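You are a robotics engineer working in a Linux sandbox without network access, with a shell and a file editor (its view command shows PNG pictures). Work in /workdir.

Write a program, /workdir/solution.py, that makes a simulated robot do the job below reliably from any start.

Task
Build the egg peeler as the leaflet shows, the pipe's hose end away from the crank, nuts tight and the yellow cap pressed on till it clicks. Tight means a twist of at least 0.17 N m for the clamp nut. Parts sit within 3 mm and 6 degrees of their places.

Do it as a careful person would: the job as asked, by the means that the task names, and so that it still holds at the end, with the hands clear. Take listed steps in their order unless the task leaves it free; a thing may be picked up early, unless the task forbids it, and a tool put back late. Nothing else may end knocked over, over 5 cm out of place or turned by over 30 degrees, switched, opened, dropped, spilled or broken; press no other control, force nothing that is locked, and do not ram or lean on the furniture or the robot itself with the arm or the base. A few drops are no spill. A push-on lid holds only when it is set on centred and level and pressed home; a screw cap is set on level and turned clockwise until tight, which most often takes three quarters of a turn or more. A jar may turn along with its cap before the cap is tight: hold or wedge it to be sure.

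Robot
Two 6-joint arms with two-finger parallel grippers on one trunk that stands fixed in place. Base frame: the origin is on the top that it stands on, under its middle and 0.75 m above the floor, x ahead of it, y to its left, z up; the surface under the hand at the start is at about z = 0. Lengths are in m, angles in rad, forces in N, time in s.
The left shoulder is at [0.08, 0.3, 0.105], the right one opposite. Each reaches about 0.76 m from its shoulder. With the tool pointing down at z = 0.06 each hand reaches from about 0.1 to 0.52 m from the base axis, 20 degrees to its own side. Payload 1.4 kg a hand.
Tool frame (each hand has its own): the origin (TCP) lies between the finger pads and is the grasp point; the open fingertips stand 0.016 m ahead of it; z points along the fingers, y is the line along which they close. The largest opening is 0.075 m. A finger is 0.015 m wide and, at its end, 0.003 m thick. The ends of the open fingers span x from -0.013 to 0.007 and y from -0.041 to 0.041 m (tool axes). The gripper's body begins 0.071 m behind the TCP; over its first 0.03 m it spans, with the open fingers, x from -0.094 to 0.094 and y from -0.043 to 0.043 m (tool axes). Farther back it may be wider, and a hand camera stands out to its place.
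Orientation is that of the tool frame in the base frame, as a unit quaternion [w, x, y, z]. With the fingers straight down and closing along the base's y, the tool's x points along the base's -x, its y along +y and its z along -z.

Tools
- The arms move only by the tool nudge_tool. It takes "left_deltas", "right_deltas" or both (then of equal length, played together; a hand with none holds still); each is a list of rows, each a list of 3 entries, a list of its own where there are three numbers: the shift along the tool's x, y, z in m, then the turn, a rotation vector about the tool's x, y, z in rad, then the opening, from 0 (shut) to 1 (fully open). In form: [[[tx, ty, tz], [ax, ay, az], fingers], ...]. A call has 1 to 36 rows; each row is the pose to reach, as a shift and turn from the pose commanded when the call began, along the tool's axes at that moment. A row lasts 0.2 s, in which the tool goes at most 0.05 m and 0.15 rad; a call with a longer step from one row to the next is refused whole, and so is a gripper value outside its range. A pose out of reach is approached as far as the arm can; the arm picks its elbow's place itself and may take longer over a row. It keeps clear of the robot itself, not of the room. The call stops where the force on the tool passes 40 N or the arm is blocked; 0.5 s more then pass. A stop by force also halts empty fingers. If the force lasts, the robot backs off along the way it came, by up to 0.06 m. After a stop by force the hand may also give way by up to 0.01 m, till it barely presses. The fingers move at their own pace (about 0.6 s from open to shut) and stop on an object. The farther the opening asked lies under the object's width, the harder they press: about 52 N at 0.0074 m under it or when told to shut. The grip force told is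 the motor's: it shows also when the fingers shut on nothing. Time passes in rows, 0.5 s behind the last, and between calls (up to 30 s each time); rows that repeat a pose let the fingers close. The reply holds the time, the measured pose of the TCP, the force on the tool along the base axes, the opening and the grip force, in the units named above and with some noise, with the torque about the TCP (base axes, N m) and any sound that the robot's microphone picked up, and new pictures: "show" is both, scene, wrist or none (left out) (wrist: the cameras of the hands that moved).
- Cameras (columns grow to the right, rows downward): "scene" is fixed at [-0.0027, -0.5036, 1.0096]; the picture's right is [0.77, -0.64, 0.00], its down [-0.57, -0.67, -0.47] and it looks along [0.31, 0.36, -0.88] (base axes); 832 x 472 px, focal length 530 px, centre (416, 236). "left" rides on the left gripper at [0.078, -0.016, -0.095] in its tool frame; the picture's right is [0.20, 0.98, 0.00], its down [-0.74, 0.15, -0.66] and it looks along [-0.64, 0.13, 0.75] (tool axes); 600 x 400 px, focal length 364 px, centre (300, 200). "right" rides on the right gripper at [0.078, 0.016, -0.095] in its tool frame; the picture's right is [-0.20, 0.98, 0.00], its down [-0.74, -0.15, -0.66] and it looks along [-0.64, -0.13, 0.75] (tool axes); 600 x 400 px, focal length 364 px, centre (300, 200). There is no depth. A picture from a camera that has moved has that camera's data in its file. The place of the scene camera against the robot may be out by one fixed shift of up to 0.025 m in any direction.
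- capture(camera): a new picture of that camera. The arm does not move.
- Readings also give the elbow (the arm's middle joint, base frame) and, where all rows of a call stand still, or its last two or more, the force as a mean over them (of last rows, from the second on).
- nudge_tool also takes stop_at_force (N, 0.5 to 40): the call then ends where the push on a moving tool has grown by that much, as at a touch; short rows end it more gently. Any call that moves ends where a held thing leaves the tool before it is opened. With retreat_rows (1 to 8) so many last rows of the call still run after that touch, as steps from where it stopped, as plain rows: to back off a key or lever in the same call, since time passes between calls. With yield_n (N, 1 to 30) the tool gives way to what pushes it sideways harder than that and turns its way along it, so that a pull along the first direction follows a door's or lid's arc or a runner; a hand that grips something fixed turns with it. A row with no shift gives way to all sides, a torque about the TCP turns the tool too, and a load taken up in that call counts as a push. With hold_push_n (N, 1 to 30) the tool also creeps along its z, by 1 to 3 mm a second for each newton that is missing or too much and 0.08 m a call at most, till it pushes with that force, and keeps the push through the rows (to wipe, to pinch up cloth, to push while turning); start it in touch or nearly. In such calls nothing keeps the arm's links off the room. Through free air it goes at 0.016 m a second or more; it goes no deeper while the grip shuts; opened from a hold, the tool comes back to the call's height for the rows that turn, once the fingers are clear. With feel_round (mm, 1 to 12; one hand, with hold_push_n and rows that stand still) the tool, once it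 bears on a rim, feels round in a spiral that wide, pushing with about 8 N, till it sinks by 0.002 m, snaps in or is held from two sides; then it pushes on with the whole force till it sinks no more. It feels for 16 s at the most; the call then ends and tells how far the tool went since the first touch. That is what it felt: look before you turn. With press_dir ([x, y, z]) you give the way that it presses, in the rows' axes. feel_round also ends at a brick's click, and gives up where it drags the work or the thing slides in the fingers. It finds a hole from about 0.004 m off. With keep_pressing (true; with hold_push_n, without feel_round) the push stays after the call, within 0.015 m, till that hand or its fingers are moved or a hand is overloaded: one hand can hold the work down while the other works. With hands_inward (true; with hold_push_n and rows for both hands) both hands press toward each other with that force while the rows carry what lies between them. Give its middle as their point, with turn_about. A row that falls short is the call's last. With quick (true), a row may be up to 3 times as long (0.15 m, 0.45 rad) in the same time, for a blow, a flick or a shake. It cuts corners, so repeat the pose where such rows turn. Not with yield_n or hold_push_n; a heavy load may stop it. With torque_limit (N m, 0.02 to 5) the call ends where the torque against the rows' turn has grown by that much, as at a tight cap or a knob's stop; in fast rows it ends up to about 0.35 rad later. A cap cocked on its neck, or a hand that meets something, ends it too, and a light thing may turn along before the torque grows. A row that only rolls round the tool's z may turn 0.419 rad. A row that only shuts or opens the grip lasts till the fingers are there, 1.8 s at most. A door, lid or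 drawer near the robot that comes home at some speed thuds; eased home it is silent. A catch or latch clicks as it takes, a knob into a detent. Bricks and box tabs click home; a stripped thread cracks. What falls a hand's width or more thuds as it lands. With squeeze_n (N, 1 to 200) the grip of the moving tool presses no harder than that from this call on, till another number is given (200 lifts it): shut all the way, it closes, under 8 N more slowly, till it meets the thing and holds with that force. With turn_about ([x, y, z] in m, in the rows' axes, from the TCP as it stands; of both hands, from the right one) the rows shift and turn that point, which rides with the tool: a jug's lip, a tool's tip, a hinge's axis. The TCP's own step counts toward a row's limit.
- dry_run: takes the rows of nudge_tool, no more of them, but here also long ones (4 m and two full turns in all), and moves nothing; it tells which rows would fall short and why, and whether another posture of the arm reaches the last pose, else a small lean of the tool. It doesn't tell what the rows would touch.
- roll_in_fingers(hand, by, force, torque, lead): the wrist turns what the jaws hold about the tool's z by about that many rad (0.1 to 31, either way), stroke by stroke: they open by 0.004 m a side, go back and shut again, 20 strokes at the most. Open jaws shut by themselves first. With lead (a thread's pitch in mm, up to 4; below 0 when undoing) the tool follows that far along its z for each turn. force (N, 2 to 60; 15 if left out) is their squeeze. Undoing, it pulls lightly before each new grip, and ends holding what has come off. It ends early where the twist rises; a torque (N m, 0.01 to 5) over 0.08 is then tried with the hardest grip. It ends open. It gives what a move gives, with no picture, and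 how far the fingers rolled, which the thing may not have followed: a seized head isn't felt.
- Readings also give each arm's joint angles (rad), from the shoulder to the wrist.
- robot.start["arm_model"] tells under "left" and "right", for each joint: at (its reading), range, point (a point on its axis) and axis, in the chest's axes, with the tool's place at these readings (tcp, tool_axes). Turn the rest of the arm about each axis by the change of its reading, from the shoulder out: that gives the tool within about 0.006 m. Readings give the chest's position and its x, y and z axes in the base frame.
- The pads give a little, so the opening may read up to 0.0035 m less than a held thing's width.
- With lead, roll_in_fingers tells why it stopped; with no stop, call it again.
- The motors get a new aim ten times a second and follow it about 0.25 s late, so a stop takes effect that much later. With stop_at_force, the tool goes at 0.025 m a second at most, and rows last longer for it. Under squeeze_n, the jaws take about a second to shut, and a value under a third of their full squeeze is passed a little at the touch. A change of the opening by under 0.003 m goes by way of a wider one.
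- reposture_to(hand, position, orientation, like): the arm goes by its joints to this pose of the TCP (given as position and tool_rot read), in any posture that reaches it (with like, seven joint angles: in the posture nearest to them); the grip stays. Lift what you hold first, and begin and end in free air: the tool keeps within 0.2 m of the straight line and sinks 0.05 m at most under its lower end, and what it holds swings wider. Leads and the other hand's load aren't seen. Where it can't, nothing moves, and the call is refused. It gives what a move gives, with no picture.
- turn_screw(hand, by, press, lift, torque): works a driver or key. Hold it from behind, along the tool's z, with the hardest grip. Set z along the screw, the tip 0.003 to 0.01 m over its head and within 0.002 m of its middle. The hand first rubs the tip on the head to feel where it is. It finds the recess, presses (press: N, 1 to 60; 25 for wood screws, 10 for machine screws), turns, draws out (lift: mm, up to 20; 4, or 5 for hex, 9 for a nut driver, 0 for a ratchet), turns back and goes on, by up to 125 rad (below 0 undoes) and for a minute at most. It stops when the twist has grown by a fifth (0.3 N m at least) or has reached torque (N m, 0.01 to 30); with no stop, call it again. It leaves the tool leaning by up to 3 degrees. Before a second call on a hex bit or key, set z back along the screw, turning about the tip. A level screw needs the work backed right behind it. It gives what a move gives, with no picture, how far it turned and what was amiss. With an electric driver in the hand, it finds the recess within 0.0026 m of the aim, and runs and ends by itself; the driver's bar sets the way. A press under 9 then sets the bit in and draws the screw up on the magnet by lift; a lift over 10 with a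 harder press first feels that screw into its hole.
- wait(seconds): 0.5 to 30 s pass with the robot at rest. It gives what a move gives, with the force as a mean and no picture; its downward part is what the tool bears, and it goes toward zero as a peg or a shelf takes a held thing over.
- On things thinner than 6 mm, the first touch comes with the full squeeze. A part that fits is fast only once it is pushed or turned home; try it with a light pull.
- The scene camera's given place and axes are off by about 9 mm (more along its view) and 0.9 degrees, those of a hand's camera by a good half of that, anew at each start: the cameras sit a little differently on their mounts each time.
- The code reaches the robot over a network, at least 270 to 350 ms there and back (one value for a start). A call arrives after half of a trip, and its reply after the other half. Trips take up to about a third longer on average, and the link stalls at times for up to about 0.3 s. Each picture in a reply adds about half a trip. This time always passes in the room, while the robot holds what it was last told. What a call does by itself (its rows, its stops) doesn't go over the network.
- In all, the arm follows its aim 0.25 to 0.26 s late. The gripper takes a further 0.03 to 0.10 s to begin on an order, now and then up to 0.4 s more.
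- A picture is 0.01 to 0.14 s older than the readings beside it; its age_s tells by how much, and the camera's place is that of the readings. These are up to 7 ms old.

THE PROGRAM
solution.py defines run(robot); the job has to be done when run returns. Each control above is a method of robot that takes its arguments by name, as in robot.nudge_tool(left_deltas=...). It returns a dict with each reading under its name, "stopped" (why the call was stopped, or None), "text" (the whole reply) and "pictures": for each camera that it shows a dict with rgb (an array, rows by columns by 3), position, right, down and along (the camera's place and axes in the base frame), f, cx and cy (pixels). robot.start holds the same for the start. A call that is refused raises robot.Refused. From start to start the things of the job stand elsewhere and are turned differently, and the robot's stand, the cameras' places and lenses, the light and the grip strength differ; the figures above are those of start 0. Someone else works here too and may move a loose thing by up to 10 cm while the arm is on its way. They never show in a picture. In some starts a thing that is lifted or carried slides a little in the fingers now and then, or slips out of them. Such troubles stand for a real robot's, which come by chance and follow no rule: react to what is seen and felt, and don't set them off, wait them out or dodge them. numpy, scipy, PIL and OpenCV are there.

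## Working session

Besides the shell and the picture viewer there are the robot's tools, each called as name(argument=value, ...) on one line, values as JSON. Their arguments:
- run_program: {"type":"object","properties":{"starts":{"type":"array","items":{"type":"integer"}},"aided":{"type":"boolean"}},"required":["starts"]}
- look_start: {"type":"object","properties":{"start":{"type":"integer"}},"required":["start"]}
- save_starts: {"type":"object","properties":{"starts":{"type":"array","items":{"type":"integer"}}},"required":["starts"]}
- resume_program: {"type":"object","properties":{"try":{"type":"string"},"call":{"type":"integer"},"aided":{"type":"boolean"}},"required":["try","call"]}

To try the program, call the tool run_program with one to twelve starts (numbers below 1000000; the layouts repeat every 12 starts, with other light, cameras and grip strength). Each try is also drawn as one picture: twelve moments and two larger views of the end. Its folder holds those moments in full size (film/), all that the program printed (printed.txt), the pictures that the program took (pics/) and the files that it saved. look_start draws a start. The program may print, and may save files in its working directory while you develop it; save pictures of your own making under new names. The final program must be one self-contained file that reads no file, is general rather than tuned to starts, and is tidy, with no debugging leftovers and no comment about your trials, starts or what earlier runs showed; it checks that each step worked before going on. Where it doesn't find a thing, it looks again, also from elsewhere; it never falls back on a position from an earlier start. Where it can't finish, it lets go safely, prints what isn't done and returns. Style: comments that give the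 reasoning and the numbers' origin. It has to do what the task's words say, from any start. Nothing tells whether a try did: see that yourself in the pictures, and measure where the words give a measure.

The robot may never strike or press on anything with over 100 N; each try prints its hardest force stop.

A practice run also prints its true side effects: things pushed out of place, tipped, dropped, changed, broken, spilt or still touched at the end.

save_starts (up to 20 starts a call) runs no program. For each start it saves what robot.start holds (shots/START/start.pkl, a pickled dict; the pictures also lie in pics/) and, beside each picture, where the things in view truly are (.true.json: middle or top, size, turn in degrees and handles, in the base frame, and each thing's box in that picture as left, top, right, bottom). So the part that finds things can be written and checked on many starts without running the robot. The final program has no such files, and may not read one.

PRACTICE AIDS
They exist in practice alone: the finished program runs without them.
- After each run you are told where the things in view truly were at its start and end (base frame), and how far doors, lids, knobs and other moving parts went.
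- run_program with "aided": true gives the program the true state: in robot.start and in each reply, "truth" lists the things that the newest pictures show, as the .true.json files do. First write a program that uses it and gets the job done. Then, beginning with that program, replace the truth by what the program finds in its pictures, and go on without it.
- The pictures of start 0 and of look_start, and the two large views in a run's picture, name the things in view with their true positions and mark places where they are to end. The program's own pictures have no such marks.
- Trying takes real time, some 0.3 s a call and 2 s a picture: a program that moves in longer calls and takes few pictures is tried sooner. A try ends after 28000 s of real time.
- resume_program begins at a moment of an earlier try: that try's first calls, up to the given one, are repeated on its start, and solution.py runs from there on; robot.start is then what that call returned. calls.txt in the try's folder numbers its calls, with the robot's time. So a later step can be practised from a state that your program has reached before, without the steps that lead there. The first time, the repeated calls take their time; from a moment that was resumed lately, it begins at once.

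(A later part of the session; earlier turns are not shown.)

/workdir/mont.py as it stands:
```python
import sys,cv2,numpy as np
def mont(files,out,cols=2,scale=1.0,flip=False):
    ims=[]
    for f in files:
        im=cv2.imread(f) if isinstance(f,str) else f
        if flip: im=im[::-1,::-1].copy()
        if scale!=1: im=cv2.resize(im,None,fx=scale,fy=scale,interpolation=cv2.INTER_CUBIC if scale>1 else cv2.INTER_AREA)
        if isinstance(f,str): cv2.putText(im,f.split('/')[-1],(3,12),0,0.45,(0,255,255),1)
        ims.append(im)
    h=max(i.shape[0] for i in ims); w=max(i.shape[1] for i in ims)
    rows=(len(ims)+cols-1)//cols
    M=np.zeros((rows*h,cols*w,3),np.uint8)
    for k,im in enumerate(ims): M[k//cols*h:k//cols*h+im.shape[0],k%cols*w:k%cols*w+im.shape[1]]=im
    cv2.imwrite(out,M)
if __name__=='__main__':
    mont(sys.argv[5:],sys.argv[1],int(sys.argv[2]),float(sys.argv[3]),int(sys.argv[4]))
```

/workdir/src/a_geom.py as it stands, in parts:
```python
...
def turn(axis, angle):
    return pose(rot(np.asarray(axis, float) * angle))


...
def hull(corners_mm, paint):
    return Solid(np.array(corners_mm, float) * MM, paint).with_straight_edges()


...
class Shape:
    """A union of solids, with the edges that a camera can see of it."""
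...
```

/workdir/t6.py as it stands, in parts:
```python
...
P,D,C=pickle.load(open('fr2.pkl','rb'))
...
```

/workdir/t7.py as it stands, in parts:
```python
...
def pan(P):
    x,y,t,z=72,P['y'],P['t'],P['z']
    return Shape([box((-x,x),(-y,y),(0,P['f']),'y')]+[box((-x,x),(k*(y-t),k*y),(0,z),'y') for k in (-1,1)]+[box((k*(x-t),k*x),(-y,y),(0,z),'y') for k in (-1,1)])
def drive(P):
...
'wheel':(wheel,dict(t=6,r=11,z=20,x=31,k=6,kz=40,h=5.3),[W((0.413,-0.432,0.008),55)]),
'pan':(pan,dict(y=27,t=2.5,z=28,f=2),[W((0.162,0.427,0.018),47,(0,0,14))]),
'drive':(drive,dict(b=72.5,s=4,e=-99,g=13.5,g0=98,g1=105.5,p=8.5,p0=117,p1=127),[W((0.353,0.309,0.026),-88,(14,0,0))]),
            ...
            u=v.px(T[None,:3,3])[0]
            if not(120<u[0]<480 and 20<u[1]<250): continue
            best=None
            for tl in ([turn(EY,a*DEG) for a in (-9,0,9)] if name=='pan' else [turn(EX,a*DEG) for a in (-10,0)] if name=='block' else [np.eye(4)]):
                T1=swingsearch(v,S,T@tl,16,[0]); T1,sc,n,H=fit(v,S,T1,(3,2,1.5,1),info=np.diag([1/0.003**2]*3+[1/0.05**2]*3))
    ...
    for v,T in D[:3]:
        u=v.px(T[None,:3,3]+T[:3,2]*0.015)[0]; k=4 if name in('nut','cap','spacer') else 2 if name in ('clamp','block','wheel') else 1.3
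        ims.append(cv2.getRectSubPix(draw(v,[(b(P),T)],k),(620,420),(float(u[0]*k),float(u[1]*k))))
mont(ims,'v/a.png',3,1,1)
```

View /workdir/v/a.png

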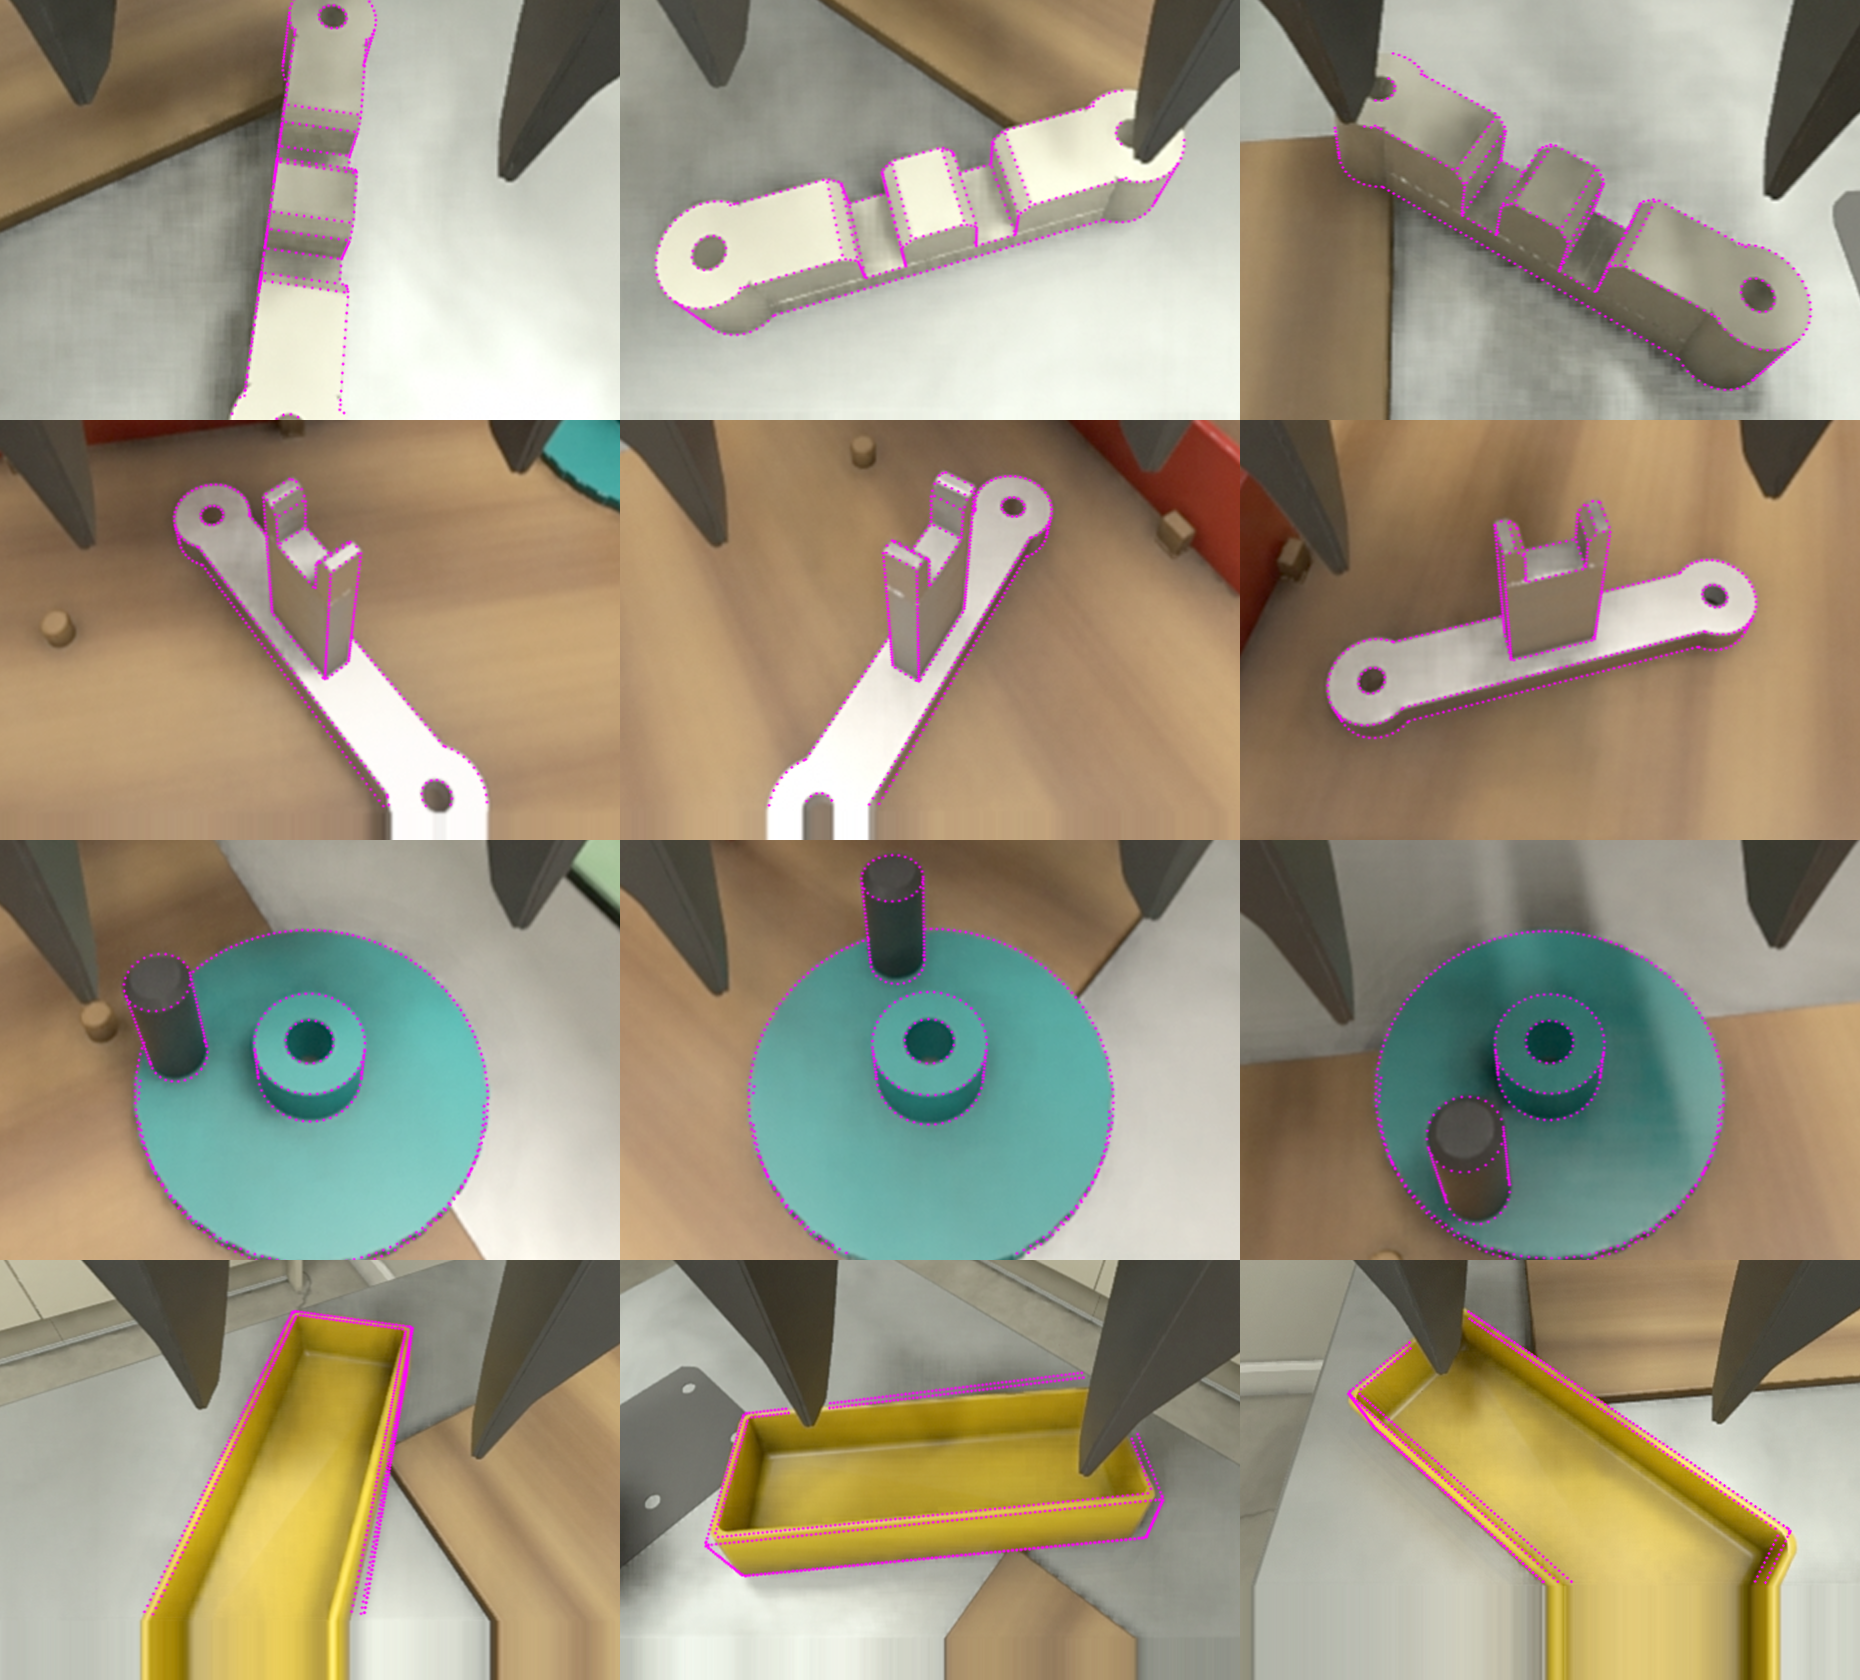

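```bash
cd /workdir; python3 - <<'EOF'
s=open('t7.py').read()
s=s.replace("""return Shape([box((-x,x),(-y,y),(0,P['f']),'y')]+[box((-x,x),(k*(y-t),k*y),(0,z),'y') for k in (-1,1)]+[box((k*(x-t),k*x),(-y,y),(0,z),'y') for k in (-1,1)])""","""f=P['f']; d=P['d']; x=P['x']
    H=lambda xs,ys:hull([(a*(1 if zz==z else (x-d)/x),b*(1 if zz==z else (y-d)/y),zz) for a in xs for b in ys for zz in (f,z)],'y')
    return Shape([box((-x+d,x-d),(-y+d,y-d),(0,f),'y')]+[H((-x,x),(k*(y-t),k*y)) for k in (-1,1)]+[H((k*(x-t),k*x),(-y,y)) for k in (-1,1)])""").replace("dict(y=27,t=2.5,z=28,f=2)","dict(x=72,y=27,t=2.5,z=28,f=2,d=0.5)").replace("[turn(EY,a*DEG) for a in (-9,0,9)]","[turn(EX,a*DEG)@turn(EY,b*DEG) for a in (-8,0,8) for b in (-4,0,4)]").replace("D[:3]","D[1:3]").replace("'v/a.png',3,1,1","'v/a.png',4,0.75,1").replace("u=v.px(T[None,:3,3]+T[:3,2]*0.015)[0]","u=v.px(T[None,:3,3]+T[:3,2]*0.015)[0] if name not in('drive','pipe') else np.array([300.,130])").replace("if not(120<u[0]<480 and 20<u[1]<250): continue","if not(120<u[0]<480 and 20<u[1]<250) and name not in('drive','pipe'): continue")
open('t7.py','w').write(s)
EOF
python3 t7.py pan drive pipe guard spacer cap nut | grep -v '^0\.[0-9]* \['
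```

```text
pan 5
0.71 {'x': 72.82, 'y': 27.13, 't': 2.41, 'z': 26.84, 'f': 2.94, 'd': 0.49}
drive 14
0.624 {'b': 73.22, 's': 4.09, 'e': -100.01, 'g': 13.07, 'g0': 98.19, 'g1': 106.0, 'p': 8.46, 'p0': 117.6, 'p1': 127.51}
pipe 13
0.666 {'r': 5.96, 'h0': -123.66, 'h1': -112.1, 'hr': 6.65, 'e': 93.67, 'cr': 9.19, 't': 1.17}
guard 7
0.861 {'t': 1.78, 'z': 41.52}
spacer 5
0.717 {'r': 10.95, 'h': 5.4}
cap 5
0.572 {'r': 9.78}
nut 5
0.752 {'r': 11.43, 'h': 3.14}/workdir/vis0.py:116: RuntimeWarning: Mean of empty slice.
  sc=look(M,v.c+v.f*Y[...,:2]/Y[...,2:],n[None]).mean(1); i=sc.argmax()
numpy/_core/_methods.py:136: RuntimeWarning: invalid value encountered in divide
  ret = um.true_divide(
```

View /workdir/v/a.png

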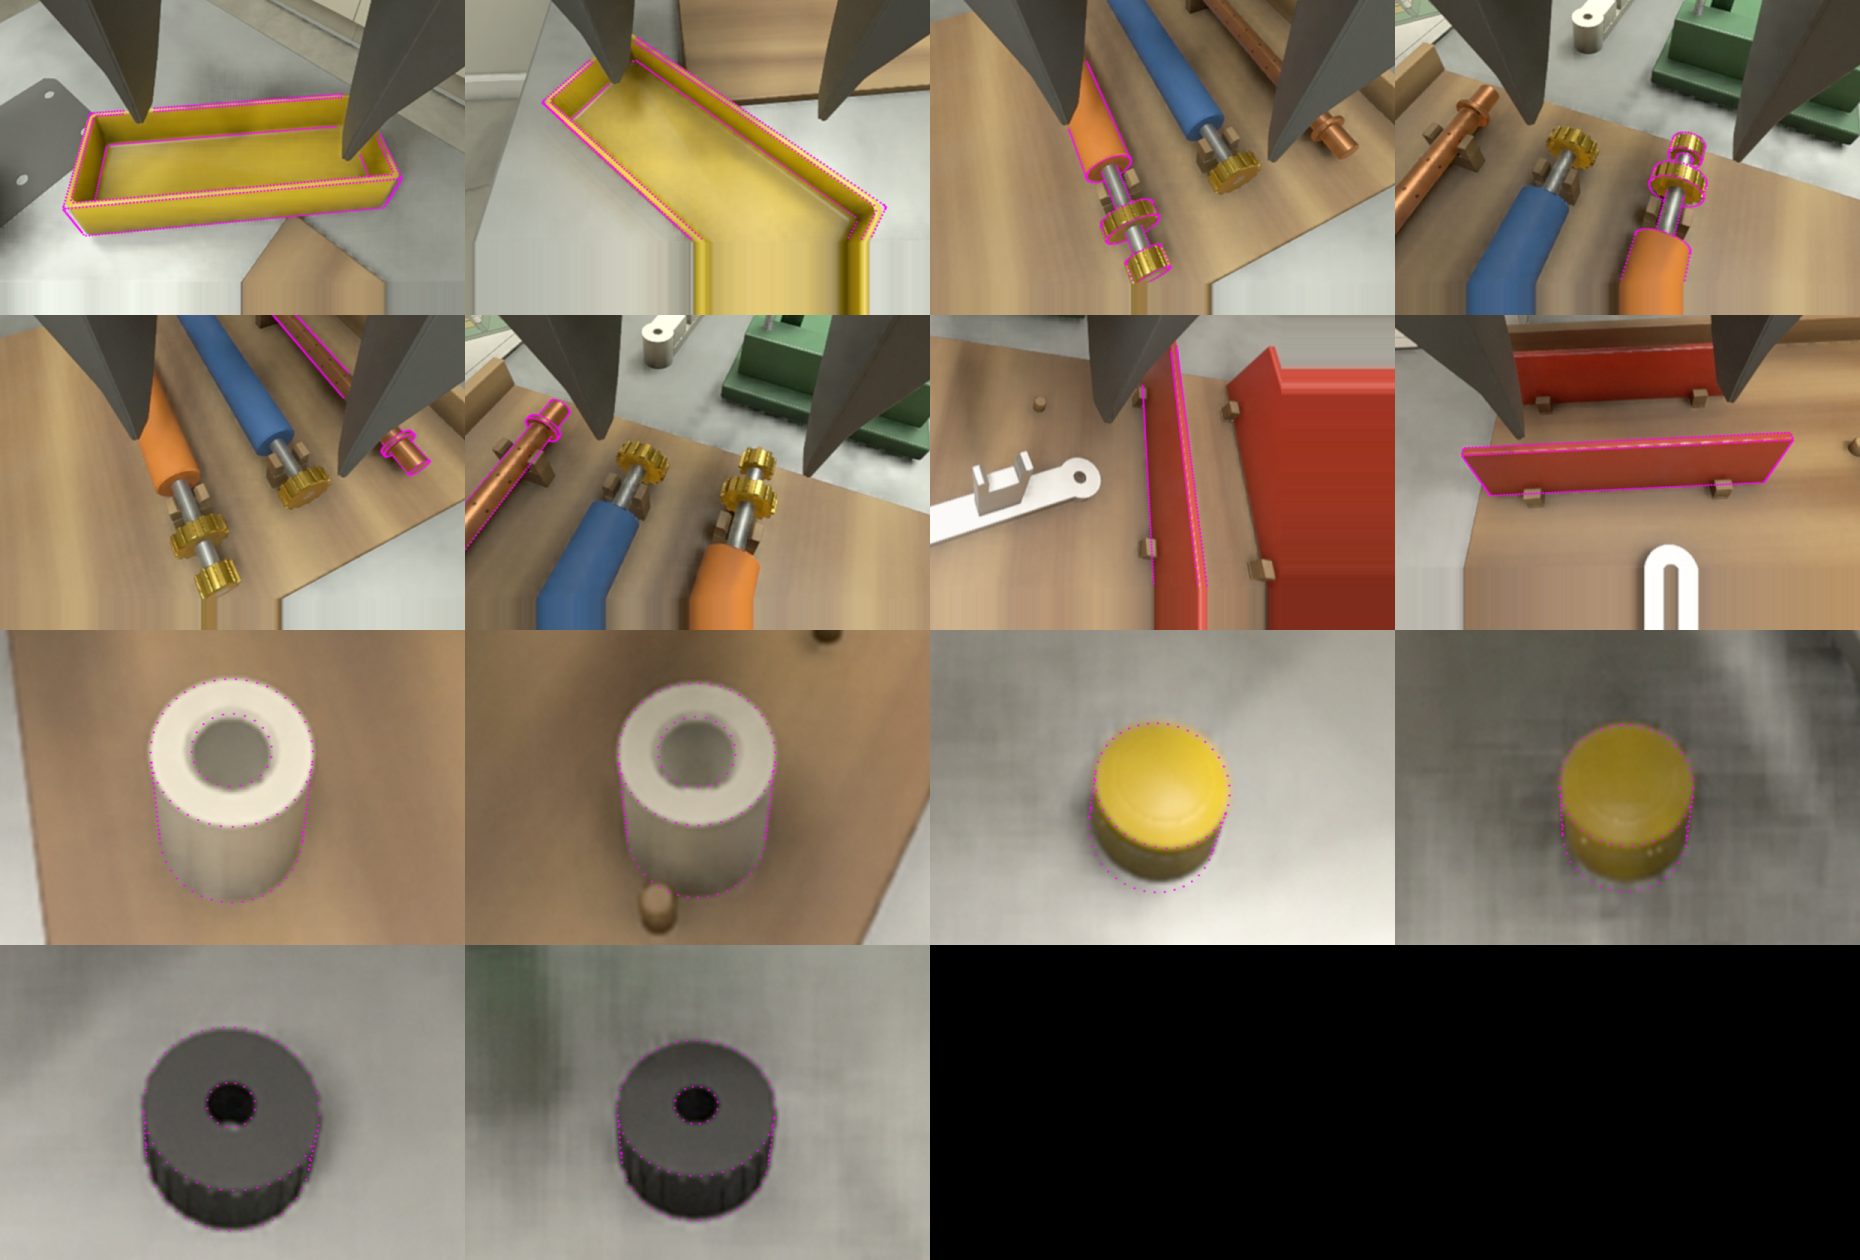

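```bash
cd /workdir; ls; cat src/a_geom.py
```

```text
__pycache__
crops.py
dev.py
dims.py
fr.pkl
fr2.pkl
kin.py
mont.py
pics
runs
shots
solution.py
src
start0
t1.py
t2.py
t3.py
t4.py
t5.py
t6.py
t7.py
v
vis0.py
import itertools

import cv2
import numpy as np
from scipy.optimize import least_squares
from scipy.spatial import ConvexHull
from scipy.spatial.transform import Rotation

MM = 0.001
DEG = np.pi / 180
EX, EY, EZ = np.eye(3)
HANDS = ("left", "right")


# ---------------------------------------------------------------- poses

def unit(v):
    return v / np.linalg.norm(v, axis=-1, keepdims=True)


def rot(vector):
    return cv2.Rodrigues(np.asarray(vector, float))[0]


def rotvec(R):
    return Rotation.from_matrix(R).as_rotvec()


def pose(R=None, p=(0, 0, 0)):
    T = np.eye(4)
    if R is not None:
        T[:3, :3] = R
    T[:3, 3] = p
    return T


def shift(x=0.0, y=0.0, z=0.0):
    return pose(None, (x, y, z))


def turn(axis, angle):
    return pose(rot(np.asarray(axis, float) * angle))


def inv(T):
    return pose(T[:3, :3].T, -T[:3, :3].T @ T[:3, 3])


def apply(T, X):
    return np.asarray(X) @ T[:3, :3].T + T[:3, 3]


def nudged(T, step):
    """T shifted by step[:3] and turned about its own origin by step[3:], in outer axes."""
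    return pose(rot(step[3:]) @ T[:3, :3], T[:3, 3] + step[:3])


def gap_between(A, B):
    """The step for which nudged(B, step) is A."""
    return np.r_[A[:3, 3] - B[:3, 3], rotvec(A[:3, :3] @ B[:3, :3].T)]


def heading(v):
    return np.arctan2(v[1], v[0])


def wrap(angle):
    return (angle + np.pi) % (2 * np.pi) - np.pi


def swing(a, b):
    """The smallest rotation that takes direction a to direction b."""
    a, b = unit(np.asarray(a, float)), unit(np.asarray(b, float))
    axis = np.cross(a, b)
    size = np.linalg.norm(axis)
    if size < 1e-9:
        return np.eye(3) if a @ b > 0 else rot(np.pi * across(a)[0])
    return rot(axis / size * np.arctan2(size, a @ b))


def across(axis):
    """Two unit vectors square to the axis and to each other."""
    u = unit(np.cross(axis, EX if abs(axis[0]) < 0.8 else EY))
    return u, np.cross(axis, u)


# ---------------------------------------------------------------- solid models

class Solid:
    """A convex body: its bounding planes, its corners and points along its edges."""

    def __init__(self, corners, paint):
        self.paint = paint
        self.corners = np.asarray(corners, float)
        planes = ConvexHull(self.corners).equations
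        self.planes = planes[np.unique(np.round(planes, 5), axis=0, return_index=True)[1]]
        self.barrel = None
        self.edges = []

    def with_straight_edges(self):
        touches = np.abs(self.corners @ self.planes[:, :3].T + self.planes[:, 3]) < 1e-6
        for i, j in itertools.combinations(range(len(self.corners)), 2):
            if (touches[i] & touches[j]).sum() >= 2:
                self.edges.append(line_points(self.corners[i], self.corners[j]))
        return self


EDGE_STEP = 1.5 * MM


def line_points(a, b):
    n = max(1, int(np.linalg.norm(b - a) / EDGE_STEP))
    s = (np.arange(n)[:, None] + 0.5) / n
    return np.c_[a + s * (b - a), np.tile(unit(b - a), (n, 1))]


def circle_points(centre, axis, radius, n=None):
    u, v = across(axis)
    n = n or max(16, int(2 * np.pi * radius / EDGE_STEP))
    a = 2 * np.pi * np.arange(n)[:, None] / n
    return np.c_[centre + radius * (np.cos(a) * u + np.sin(a) * v), np.cos(a) * v - np.sin(a) * u]


def hull(corners_mm, paint):
    return Solid(np.array(corners_mm, float) * MM, paint).with_straight_edges()


def box(xs, ys, zs, paint):
    return hull(list(itertools.product(xs, ys, zs)), paint)


def slab(xs, outline_yz, paint):
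    return hull([(x, y, z) for x in xs for y, z in outline_yz], paint)


def rod(axis, through, radius, span, paint):
    """A cylinder along a coordinate axis; all lengths in mm."""
    ends = [(np.array(through, float) + axis * s) * MM for s in span]
    solid = Solid(np.vstack([circle_points(e, axis, radius * MM, 16)[:, :3] for e in ends]), paint)
    solid.edges = [circle_points(e, axis, radius * MM) for e in ends]
    solid.barrel = np.r_[ends[0], ends[1], radius * MM]
    return solid


def post(x, y, radius, zs, paint):
    return rod(EZ, (x, y, 0), radius, zs, paint)


def bore(x, y, z, radius):
    """The rim of an upright hole: seen as an edge, but it hides nothing."""
    return circle_points(np.array([x, y, z]) * MM, EZ, radius * MM)


class Shape:
    """A union of solids, with the edges that a camera can see of it."""

    def __init__(self, solids, rims=()):
        self.solids = solids
        self.planes = np.vstack([s.planes for s in solids])
        self.first = np.cumsum([0] + [len(s.planes) for s in solids[:-1]])
        self.corners = np.vstack([s.corners for s in solids])
        self.barrels = [s.barrel for s in solids if s.barrel is not None]
        edges = np.vstack([e for s in solids for e in s.edges])
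        self.edges = np.vstack([edges[self._creased(edges)], *rims])

    def _creased(self, edges):
        """Where solids join flush there is no edge: the body fills half a turn around it."""
        X, t = edges[:, :3], edges[:, 3:]
        u = unit(np.cross(t, [0.31, 0.57, 0.76]))
        v = np.cross(t, u)
        filled = np.mean([self.depth(X + 0.6 * MM * (np.cos(a) * u + np.sin(a) * v)) > 0
                          for a in np.arange(24) * np.pi / 12], axis=0)
        return (filled < 0.44) | ((filled > 0.6) & (filled < 0.9))

    def depth(self, X):
        """How far points lie inside the shape; below zero, about how far outside."""
        out = X @ self.planes[:, :3].T + self.planes[:, 3]
        return -np.maximum.reduceat(out, self.first, axis=1).min(axis=1)

    def outline(self, eye):
        """Edge points and their directions, with the sides of the cylinders as seen from eye."""
        lines = [self.edges]
        for barrel in self.barrels:
            a, b, radius = barrel[:3], barrel[3:6], barrel[6]
            axis = unit(b - a)
            to_eye = (eye - a) - axis * ((eye - a) @ axis)
            far = np.linalg.norm(to_eye)
            if far > 1.05 * radius:
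                near = to_eye / far
                side = np.cross(axis, near) * np.sqrt(1 - (radius / far) ** 2)
                for sign in (-1, 1):
                    rim = radius * (near * radius / far + sign * side)
                    lines.append(line_points(a + rim, b + rim))
        return np.vstack(lines)

    def hides(self, X, eye, grow=-0.25 * MM):
        """Whether the shape, grown by so much, lies between the points and the eye."""
        normals = self.planes[:, :3].astype(np.float32)
        start = X.astype(np.float32) @ normals.T + (self.planes[:, 3] - grow).astype(np.float32)
        rate = (eye - X).astype(np.float32) @ normals.T
        rate[np.abs(rate) < 1e-9] = 1e-9
        t = -start / rate
        enter = np.maximum.reduceat(np.where(rate < 0, t, 0), self.first, axis=1)
        leave = np.minimum.reduceat(np.where(rate > 0, t, 1), self.first, axis=1)
        return (np.maximum(enter, 0) < np.minimum(leave, 1)).any(axis=1)
```

```bash
cd /workdir; cat vis0.py; cat kin.py; cat dev.py
```

```text
exec(open('/workdir/src/a_geom.py').read())
class View:
    def __init__(s,p):
        s.rgb=p['rgb']; s.f=p['f']; s.c=np.array([p['cx'],p['cy']])-0.5
        R=np.array([p['right'],p['down'],p['along']]).T; U,_,Vt=np.linalg.svd(R)
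        s.T=pose(U@Vt,p['position']); s.h,s.w=s.rgb.shape[:2]
        im=cv2.GaussianBlur(s.rgb.astype(np.float32),(0,0),0.7)
        Y=im.mean(2); ch=np.dstack([Y,im[...,0]-im[...,1],im[...,2]-im[...,1]])
        ch/=1
        lev=(cv2.GaussianBlur(Y,(0,0),6)+30)[...,None]
        s.gx=cv2.Scharr(ch,-1,1,0)/32/lev; s.gy=cv2.Scharr(ch,-1,0,1)/32/lev
        s.mask=np.ones((s.h,s.w),bool)
    def px(s,Xc): return s.c+s.f*Xc[:,:2]/Xc[:,2:]
def visible(v,shape,T,occ=(),maxn=700):
    """T: part in camera"""
    eye=inv(T)[:3,3]; E=shape.outline(eye); X=apply(T,E[:,:3])
    ok=X[:,2]>0.02; E,X=E[ok],X[ok]; uv=v.px(X)
    ok=(uv[:,0]>3)&(uv[:,0]<v.w-4)&(uv[:,1]>3)&(uv[:,1]<v.h-4); E,uv=E[ok],uv[ok]
    ok=v.mask[uv[:,1].astype(int),uv[:,0].astype(int)]; E=E[ok]
    if len(E)>2*maxn: E=E[np.linspace(0,len(E)-1,2*maxn).astype(int)]
    if len(E): E=E[~shape.hides(E[:,:3],eye)]
    for sh,To in occ:
        if len(E):
            A=inv(To)@T; E=E[~sh.hides(apply(A,E[:,:3]),inv(To)[:3,3],0.0005)]
    return E
def project(v,T,E):
    X=apply(T,E[:,:3]); t=E[:,3:]@T[:3,:3].T
    d=t[:,:2]-X[:,:2]/X[:,2:]*t[:,2:]; ln=np.linalg.norm(d,axis=1)+1e-9
    return X,v.px(X),np.c_[-d[:,1],d[:,0]]/ln[:,None],ln
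def profile(v,uv,n,L):
    s=np.arange(-L,L+0.01,0.5,dtype=np.float32)
    mx=(uv[:,:1]+n[:,:1]*s).astype(np.float32); my=(uv[:,1:]+n[:,1:]*s).astype(np.float32)
    gx=cv2.remap(v.gx,mx,my,cv2.INTER_LINEAR); gy=cv2.remap(v.gy,mx,my,cv2.INTER_LINEAR)
    gn=((gx*n[:,0,None,None]+gy*n[:,1,None,None])**2).sum(2); ga=(gx**2+gy**2).sum(2)+1e-9
    g=np.sqrt(gn)*(gn/ga)**2
    pk=np.zeros_like(g,bool); pk[:,1:-1]=(g[:,1:-1]>g[:,:-2])&(g[:,1:-1]>=g[:,2:])
    a,b,c=np.roll(g,1,1),g,np.roll(g,-1,1)
    at=s+0.25*np.where(pk,(a-c)/np.minimum(a-2*b+c,-1e-9),0)
    return at,np.where(pk,g**2/(g**2+0.03**2),0)
def fit(v,shape,T,sigmas=(6,3,1.5,0.8),occ=(),info=None,T0=None):
    T0=T if T0 is None else T0
    info=np.diag([1/0.05**2]*3+[1/0.3**2]*3) if info is None else info
    for sg in sigmas:
        E=visible(v,shape,T,occ)
        if len(E)<10: return T,0,0,None
        X,uv0,n,ln=project(v,T,E); at,st=profile(v,uv0,n,np.ceil(2.5*sg+1))
        for it in range(4):
            X=apply(T,E[:,:3]); uv=v.px(X); r=((uv-uv0)*n).sum(1)
            w=st*np.exp(-0.5*((at-r[:,None])/sg)**2); W=w.sum(1)+1e-9
            e=(w*at).sum(1)/W-r; wt=W/(W+0.15)*np.minimum(ln,1)*w.max(1)
            a=np.c_[n,-(n*X[:,:2]).sum(1)/X[:,2]]*v.f/X[:,2:]
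            J=np.c_[a,np.cross(X-T[:3,3],a)]
            H=(J*wt[:,None]).T@J/(sg*2)**2
            step=np.linalg.solve(H+info,J.T@(wt*e)/(sg*2)**2+info@gap_between(T0,T))
            T=nudged(T,step)
    sc=(w.max(1)*np.minimum(ln,1)).sum()/np.minimum(ln,1).sum()
    return T,sc,len(E),H
def score(v,shape,T,occ=(),sg=0.7):
    E=visible(v,shape,T,occ,3000)
    if len(E)<5: return 0,0
    X,uv,n,ln=project(v,T,E); at,st=profile(v,uv,n,3)
    return ((st*np.exp(-0.5*(at/sg)**2)).max(1)*np.minimum(ln,1)).sum(),np.minimum(ln,1).sum()
def draw(v,items,s=2,gam=0.7,occ=()):
    im=np.clip(255*(v.rgb[:,:,::-1]/255.)**gam,0,255).astype(np.uint8); im=cv2.resize(im,None,fx=s,fy=s,interpolation=cv2.INTER_CUBIC)
    for sh,T in items:
        E=visible(v,sh,T,occ,3000)
        if len(E):
            for u in (v.px(apply(T,E[:,:3]))+0.5)*s-0.5: cv2.circle(im,tuple(np.round(u*16).astype(int)),12,(255,0,255),-1,cv2.LINE_AA,4)
    return im
FV=np.array([(-52.7,2.27,-37.45),(-7.04,-0.39,13.75),(4.67,0.19,16.38),(5.92,2.58,16.25),(6.21,7.4,-11.79),(6.36,22.69,-48.73)])
def nominal_cam(h):
    s=1 if h=='right' else -1
    R=np.array([[-.2030*s,-.7383,-.6431],[.9792,-.1530*s,-.1335*s],[0,-.6569,.7540]]); U,_,Vt=np.linalg.svd(R)
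    return pose(U@Vt,[0.078,0.016*s,-0.095])
def finger_pts(gap):
    out=[]
    for sg in (-1,1):
        W=(FV*[1,sg,1]+[0,sg*gap*500,0])*MM
        for (a,b),n in zip([(0,1),(1,2),(3,4),(4,5),(2,3)],(30,6,16,24,2)):
            s=(np.arange(n)[:,None]+.5)/n; out.append(np.c_[W[a]+s*(W[b]-W[a]),np.tile(unit(W[b]-W[a]),(n,1))])
    return np.vstack(out)
def maps(v,spread=3):
    xx,xy,yy=(v.gx**2).sum(2),(v.gx*v.gy).sum(2),(v.gy**2).sum(2); out=[]
    for k in range(8):
        c,s=np.cos(k*np.pi/8),np.sin(k*np.pi/8); gn=np.maximum(xx*c*c+2*xy*c*s+yy*s*s,0); g2=gn*(gn/(xx+yy+1e-9))**6
        m=(g2/(g2+0.035**2)).astype(np.float32)*v.mask
        out.append(cv2.GaussianBlur(cv2.dilate(m,np.ones((spread,spread),np.uint8)),(0,0),spread/3))
    return np.array(out)
def look(M,uv,n):
    k=np.round(np.arctan2(n[...,1],n[...,0])/(np.pi/8)).astype(int)%8
    return M[k,np.clip(uv[...,1].round().astype(int),0,M.shape[1]-1),np.clip(uv[...,0].round().astype(int),0,M.shape[2]-1)]
def cam_offset(v,h,gap):
    M=maps(v); E=finger_pts(gap); T=inv(nominal_cam(h)); X,uv,n,ln=project(v,T,E)
    D=np.array(list(itertools.product(np.arange(-12,12.1,1.0),repeat=3)))*MM@T[:3,:3].T
    Y=X[None]+D[:,None]; sc=look(M,v.c+v.f*Y[...,:2]/Y[...,2:],n[None]).mean(1)
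    T=T.copy(); T[:3,3]+=D[sc.argmax()]
    class S:
        def outline(s,e): return E
        def hides(s,X,e): return np.zeros(len(X),bool)
    T,sc,_,_=fit(v,S(),T,(3,2,1,0.8),info=np.diag([1/0.005**2]*3+[1/0.005**2]*3))
    return inv(T),sc
def set_mask(v,C,gap):
    m=np.ones((v.h,v.w),np.uint8)
    for sg in (-1,1):
        W=np.vstack([FV,[(6.4,30,-64),(6.4,0,-70),(-60,0,-70)]]); W=(W*[1,sg,1]+[0,sg*gap*500,0])*MM
        uv=v.px(apply(inv(C),W))
        for idx in ([0,1,2,3,4,7,8],[4,5,6,7,8,0]): cv2.fillConvexPoly(m,cv2.convexHull(uv[idx].round().astype(np.int32)),0)
    m[345:]=0
    v.mask=cv2.erode(m,np.ones((7,7),np.uint8))>0
def swingsearch(v,shape,T,reach=44,rolls=np.arange(-6,6.1,1.5)):
    M=maps(v); E=visible(v,shape,T,maxn=200); best=None
    g=np.arange(-reach,reach+1,2.)/v.f
    A=np.array([rot([a,b,0]) for a in g for b in g])
    for r in rolls:
        T1=turn(EZ,r*DEG)@T; X,uv,n,ln=project(v,T1,E); Y=X@A.transpose(0,2,1)
        sc=look(M,v.c+v.f*Y[...,:2]/Y[...,2:],n[None]).mean(1); i=sc.argmax()
        if best is None or sc[i]>best[0]: best=(sc[i],pose(A[i])@T1)
    return best[1]
import numpy as np, pickle
from scipy.spatial.transform import Rotation as Rot
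def q2R(q): return Rot.from_quat([q[1],q[2],q[3],q[0]]).as_matrix()
def ray(p,u,v):
    d=np.array(p['along'])+np.array(p['right'])*(u-p['cx'])/p['f']+np.array(p['down'])*(v-p['cy'])/p['f']
    return d
def onz(p,u,v,z=0):
    d=ray(p,u,v); o=np.array(p['position']); return o+d*(z-o[2])/d[2]
def rv(w): return Rot.from_rotvec(w).as_matrix()
def Rz(a): c,s=np.cos(a),np.sin(a); return np.array([[c,-s,0],[s,c,0],[0,0,1.]])
def Ry(a): c,s=np.cos(a),np.sin(a); return np.array([[c,0,s],[0,1.,0],[-s,0,c]])
def Rx(a): c,s=np.cos(a),np.sin(a); return np.array([[1.,0,0],[0,c,-s],[0,s,c]])
DOWN=np.diag([-1.,1,-1])
def down(yaw=0,pitch=0): return Rz(yaw)@Ry(-pitch)@DOWN
class Kin:
    def __init__(s,start,h):
        m=start['arm_model'][h]; idx=[0,1,3,4,5,6]
        c=np.array(start['chest position'])
        s.at=np.array(m['at'])[idx]; s.rng=np.array(m['range'])[idx]
        s.pt=np.array(m['point'])[idx]+c; s.ax=np.array(m['axis'])[idx]; s.ax/=np.linalg.norm(s.ax,axis=1)[:,None]
        s.tcp=np.array(m['tcp'])+c; s.R=np.array(m['tool_axes']).T
    def fk(s,q):
        R=np.eye(3); t=np.zeros(3); P=[];A=[]
        for i in range(6):
            P.append(R@s.pt[i]+t); A.append(R@s.ax[i])
            Ri=rv(s.ax[i]*(q[i]-s.at[i]))
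            t=t+R@(s.pt[i]-Ri@s.pt[i]); R=R@Ri
        return R@s.tcp+t,R@s.R,np.array(P),np.array(A)
    def ik(s,p,R,q=None):
        if q is None:
            q=s.at.copy(); az=np.arctan2(p[1]-s.pt[0][1],p[0]-s.pt[0][0]); q[0]=az*s.ax[0][2]
        for it in range(60):
            p0,R0,P,A=s.fk(q)
            e=np.r_[p-p0,0.2*Rot.from_matrix(R@R0.T).as_rotvec()]
            if np.linalg.norm(e)<1e-5: break
            J=np.r_[np.cross(A,p0-P).T,0.2*A.T]
            dq=np.linalg.solve(J.T@J+1e-5*np.eye(6),J.T@e); dq*=min(1,0.4/np.abs(dq).max())
            q=q+dq
        return q,np.linalg.norm(e),np.min(np.minimum(q-s.rng[:,0],s.rng[:,1]-q))
import json
def cam(f):
    p=json.load(open(f.replace('.png','.json'))); return {k:(np.array(v) if isinstance(v,list) else v) for k,v in p.items()}
def tri(obs):
    A=np.zeros((3,3));b=np.zeros(3)
    for p,u,v in obs:
        d=ray(p,u,v); d/=np.linalg.norm(d); M=np.eye(3)-np.outer(d,d); A+=M; b+=M@np.array(p['position'])
    return np.linalg.solve(A,b)
def proj(p,X):
    d=np.asarray(X)-p['position']; z=d@p['along']
    return np.stack([p['cx']+p['f']*(d@p['right'])/z,p['cy']+p['f']*(d@p['down'])/z],-1)
from kin import *
import time
np.set_printoptions(precision=4,suppress=True,linewidth=170)
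class Dev:
    def __init__(s,robot):
        s.r=robot; s.last=robot.start
        st=robot.start if 'arm_model' in robot.start else pickle.load(open('/workdir/shots/0/start.pkl','rb'))
        s.k={h:Kin(st,h) for h in ('left','right')}
        s.cmd={h:s.meas(h) for h in ('left','right')}
        s.g={'left':1.0,'right':1.0}; s.log=[]
    def meas(s,h): return np.array(s.last[h+'_position']),q2R(s.last[h+'_tool_rot'])
    def q(s,h): return np.array(s.last[h+'_joint angles'])[[0,1,3,4,5,6]]
    def go(s,h,p,R,g=None,show='none',step=0.04,hold=2,quiet=False,**kw):
        p=np.array(p,float)
        if g is not None: s.g[h]=g
        p0,R0=s.cmd[h]
        d=R0.T@(p-p0); w=Rot.from_matrix(R0.T@R).as_rotvec()
        n=int(max(1,np.ceil(np.linalg.norm(d)/step),np.ceil(np.linalg.norm(w)/0.14)))
        q=s.q(h)
        for k in range(1,n+1):
            q,e,m=s.k[h].ik(p0+R0@d*k/n,R0@rv(w*k/n),q)
            if e>1e-4 or m<0.005: print('UNREACHABLE',h,p,k,n,q); return None
        rows=[[list(d*k/n),list(w*k/n),s.g[h]] for k in list(range(1,n+1))+[n]*hold]
        r=s.r.nudge_tool(**{h+'_deltas':rows},show=show,**kw); s.last=r
        s.cmd[h]=(p,R); pm,Rm=s.meas(h)
        if not quiet: print('go',h,p,'err',np.round((pm-p)*1000,1),np.round(np.degrees(Rot.from_matrix(Rm@R.T).as_rotvec()),2),'F',r[h+'_contact_force'],'gap',r[h+'_finger_gap'],r['stopped'] or '',[k for k in r if 'reach' in k or 'sound' in k])
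        if r['stopped'] or any('reach' in k for k in r): print(r['text']); s.cmd[h]=(pm,Rm)
        if show!='none': s.log.append(r)
        return r
    def save(s,name='log.pkl'): pickle.dump(s.log,open(name,'wb'))
def campose(h,campos,yaw,pitch):
    R=down(yaw,pitch); return np.array(campos)-R@np.array([0.078,-0.016 if h=='left' else 0.016,-0.095]),R
def lookpose(h,X,yaw,pitch,dist,up=0.25):
    """tool pose that shows X at dist, `up` rad above the picture's centre"""
    R=down(yaw,pitch); sg=-1 if h=='left' else 1
    al=np.array([-0.64,-0.13*sg,0.75]); dn=np.array([-0.74,-0.15*sg,-0.66])
    d=R@(al*np.cos(up)-dn*np.sin(up))
    return campose(h,np.array(X)-d*dist,yaw,pitch)
def az(h,X): return np.arctan2(X[1]-(0.3 if h=='left' else -0.3),X[0]-0.06)
def tryviews(D,h,views,zmin=0.15):
    for X,yaw,pitch,dist in views:
        p,R=lookpose(h,X,yaw,pitch,dist)
        if p[2]<zmin: print('low',p); continue
        if D.go(h,p,R,show='wrist',quiet=True) is None:
            a=az(h,p); D.go(h,[0.06+0.3*np.cos(a),(0.3 if h=='left' else -0.3)+0.3*np.sin(a),0.2],down(a,0.5),quiet=True)
            D.go(h,p,R,show='wrist',quiet=True)
```

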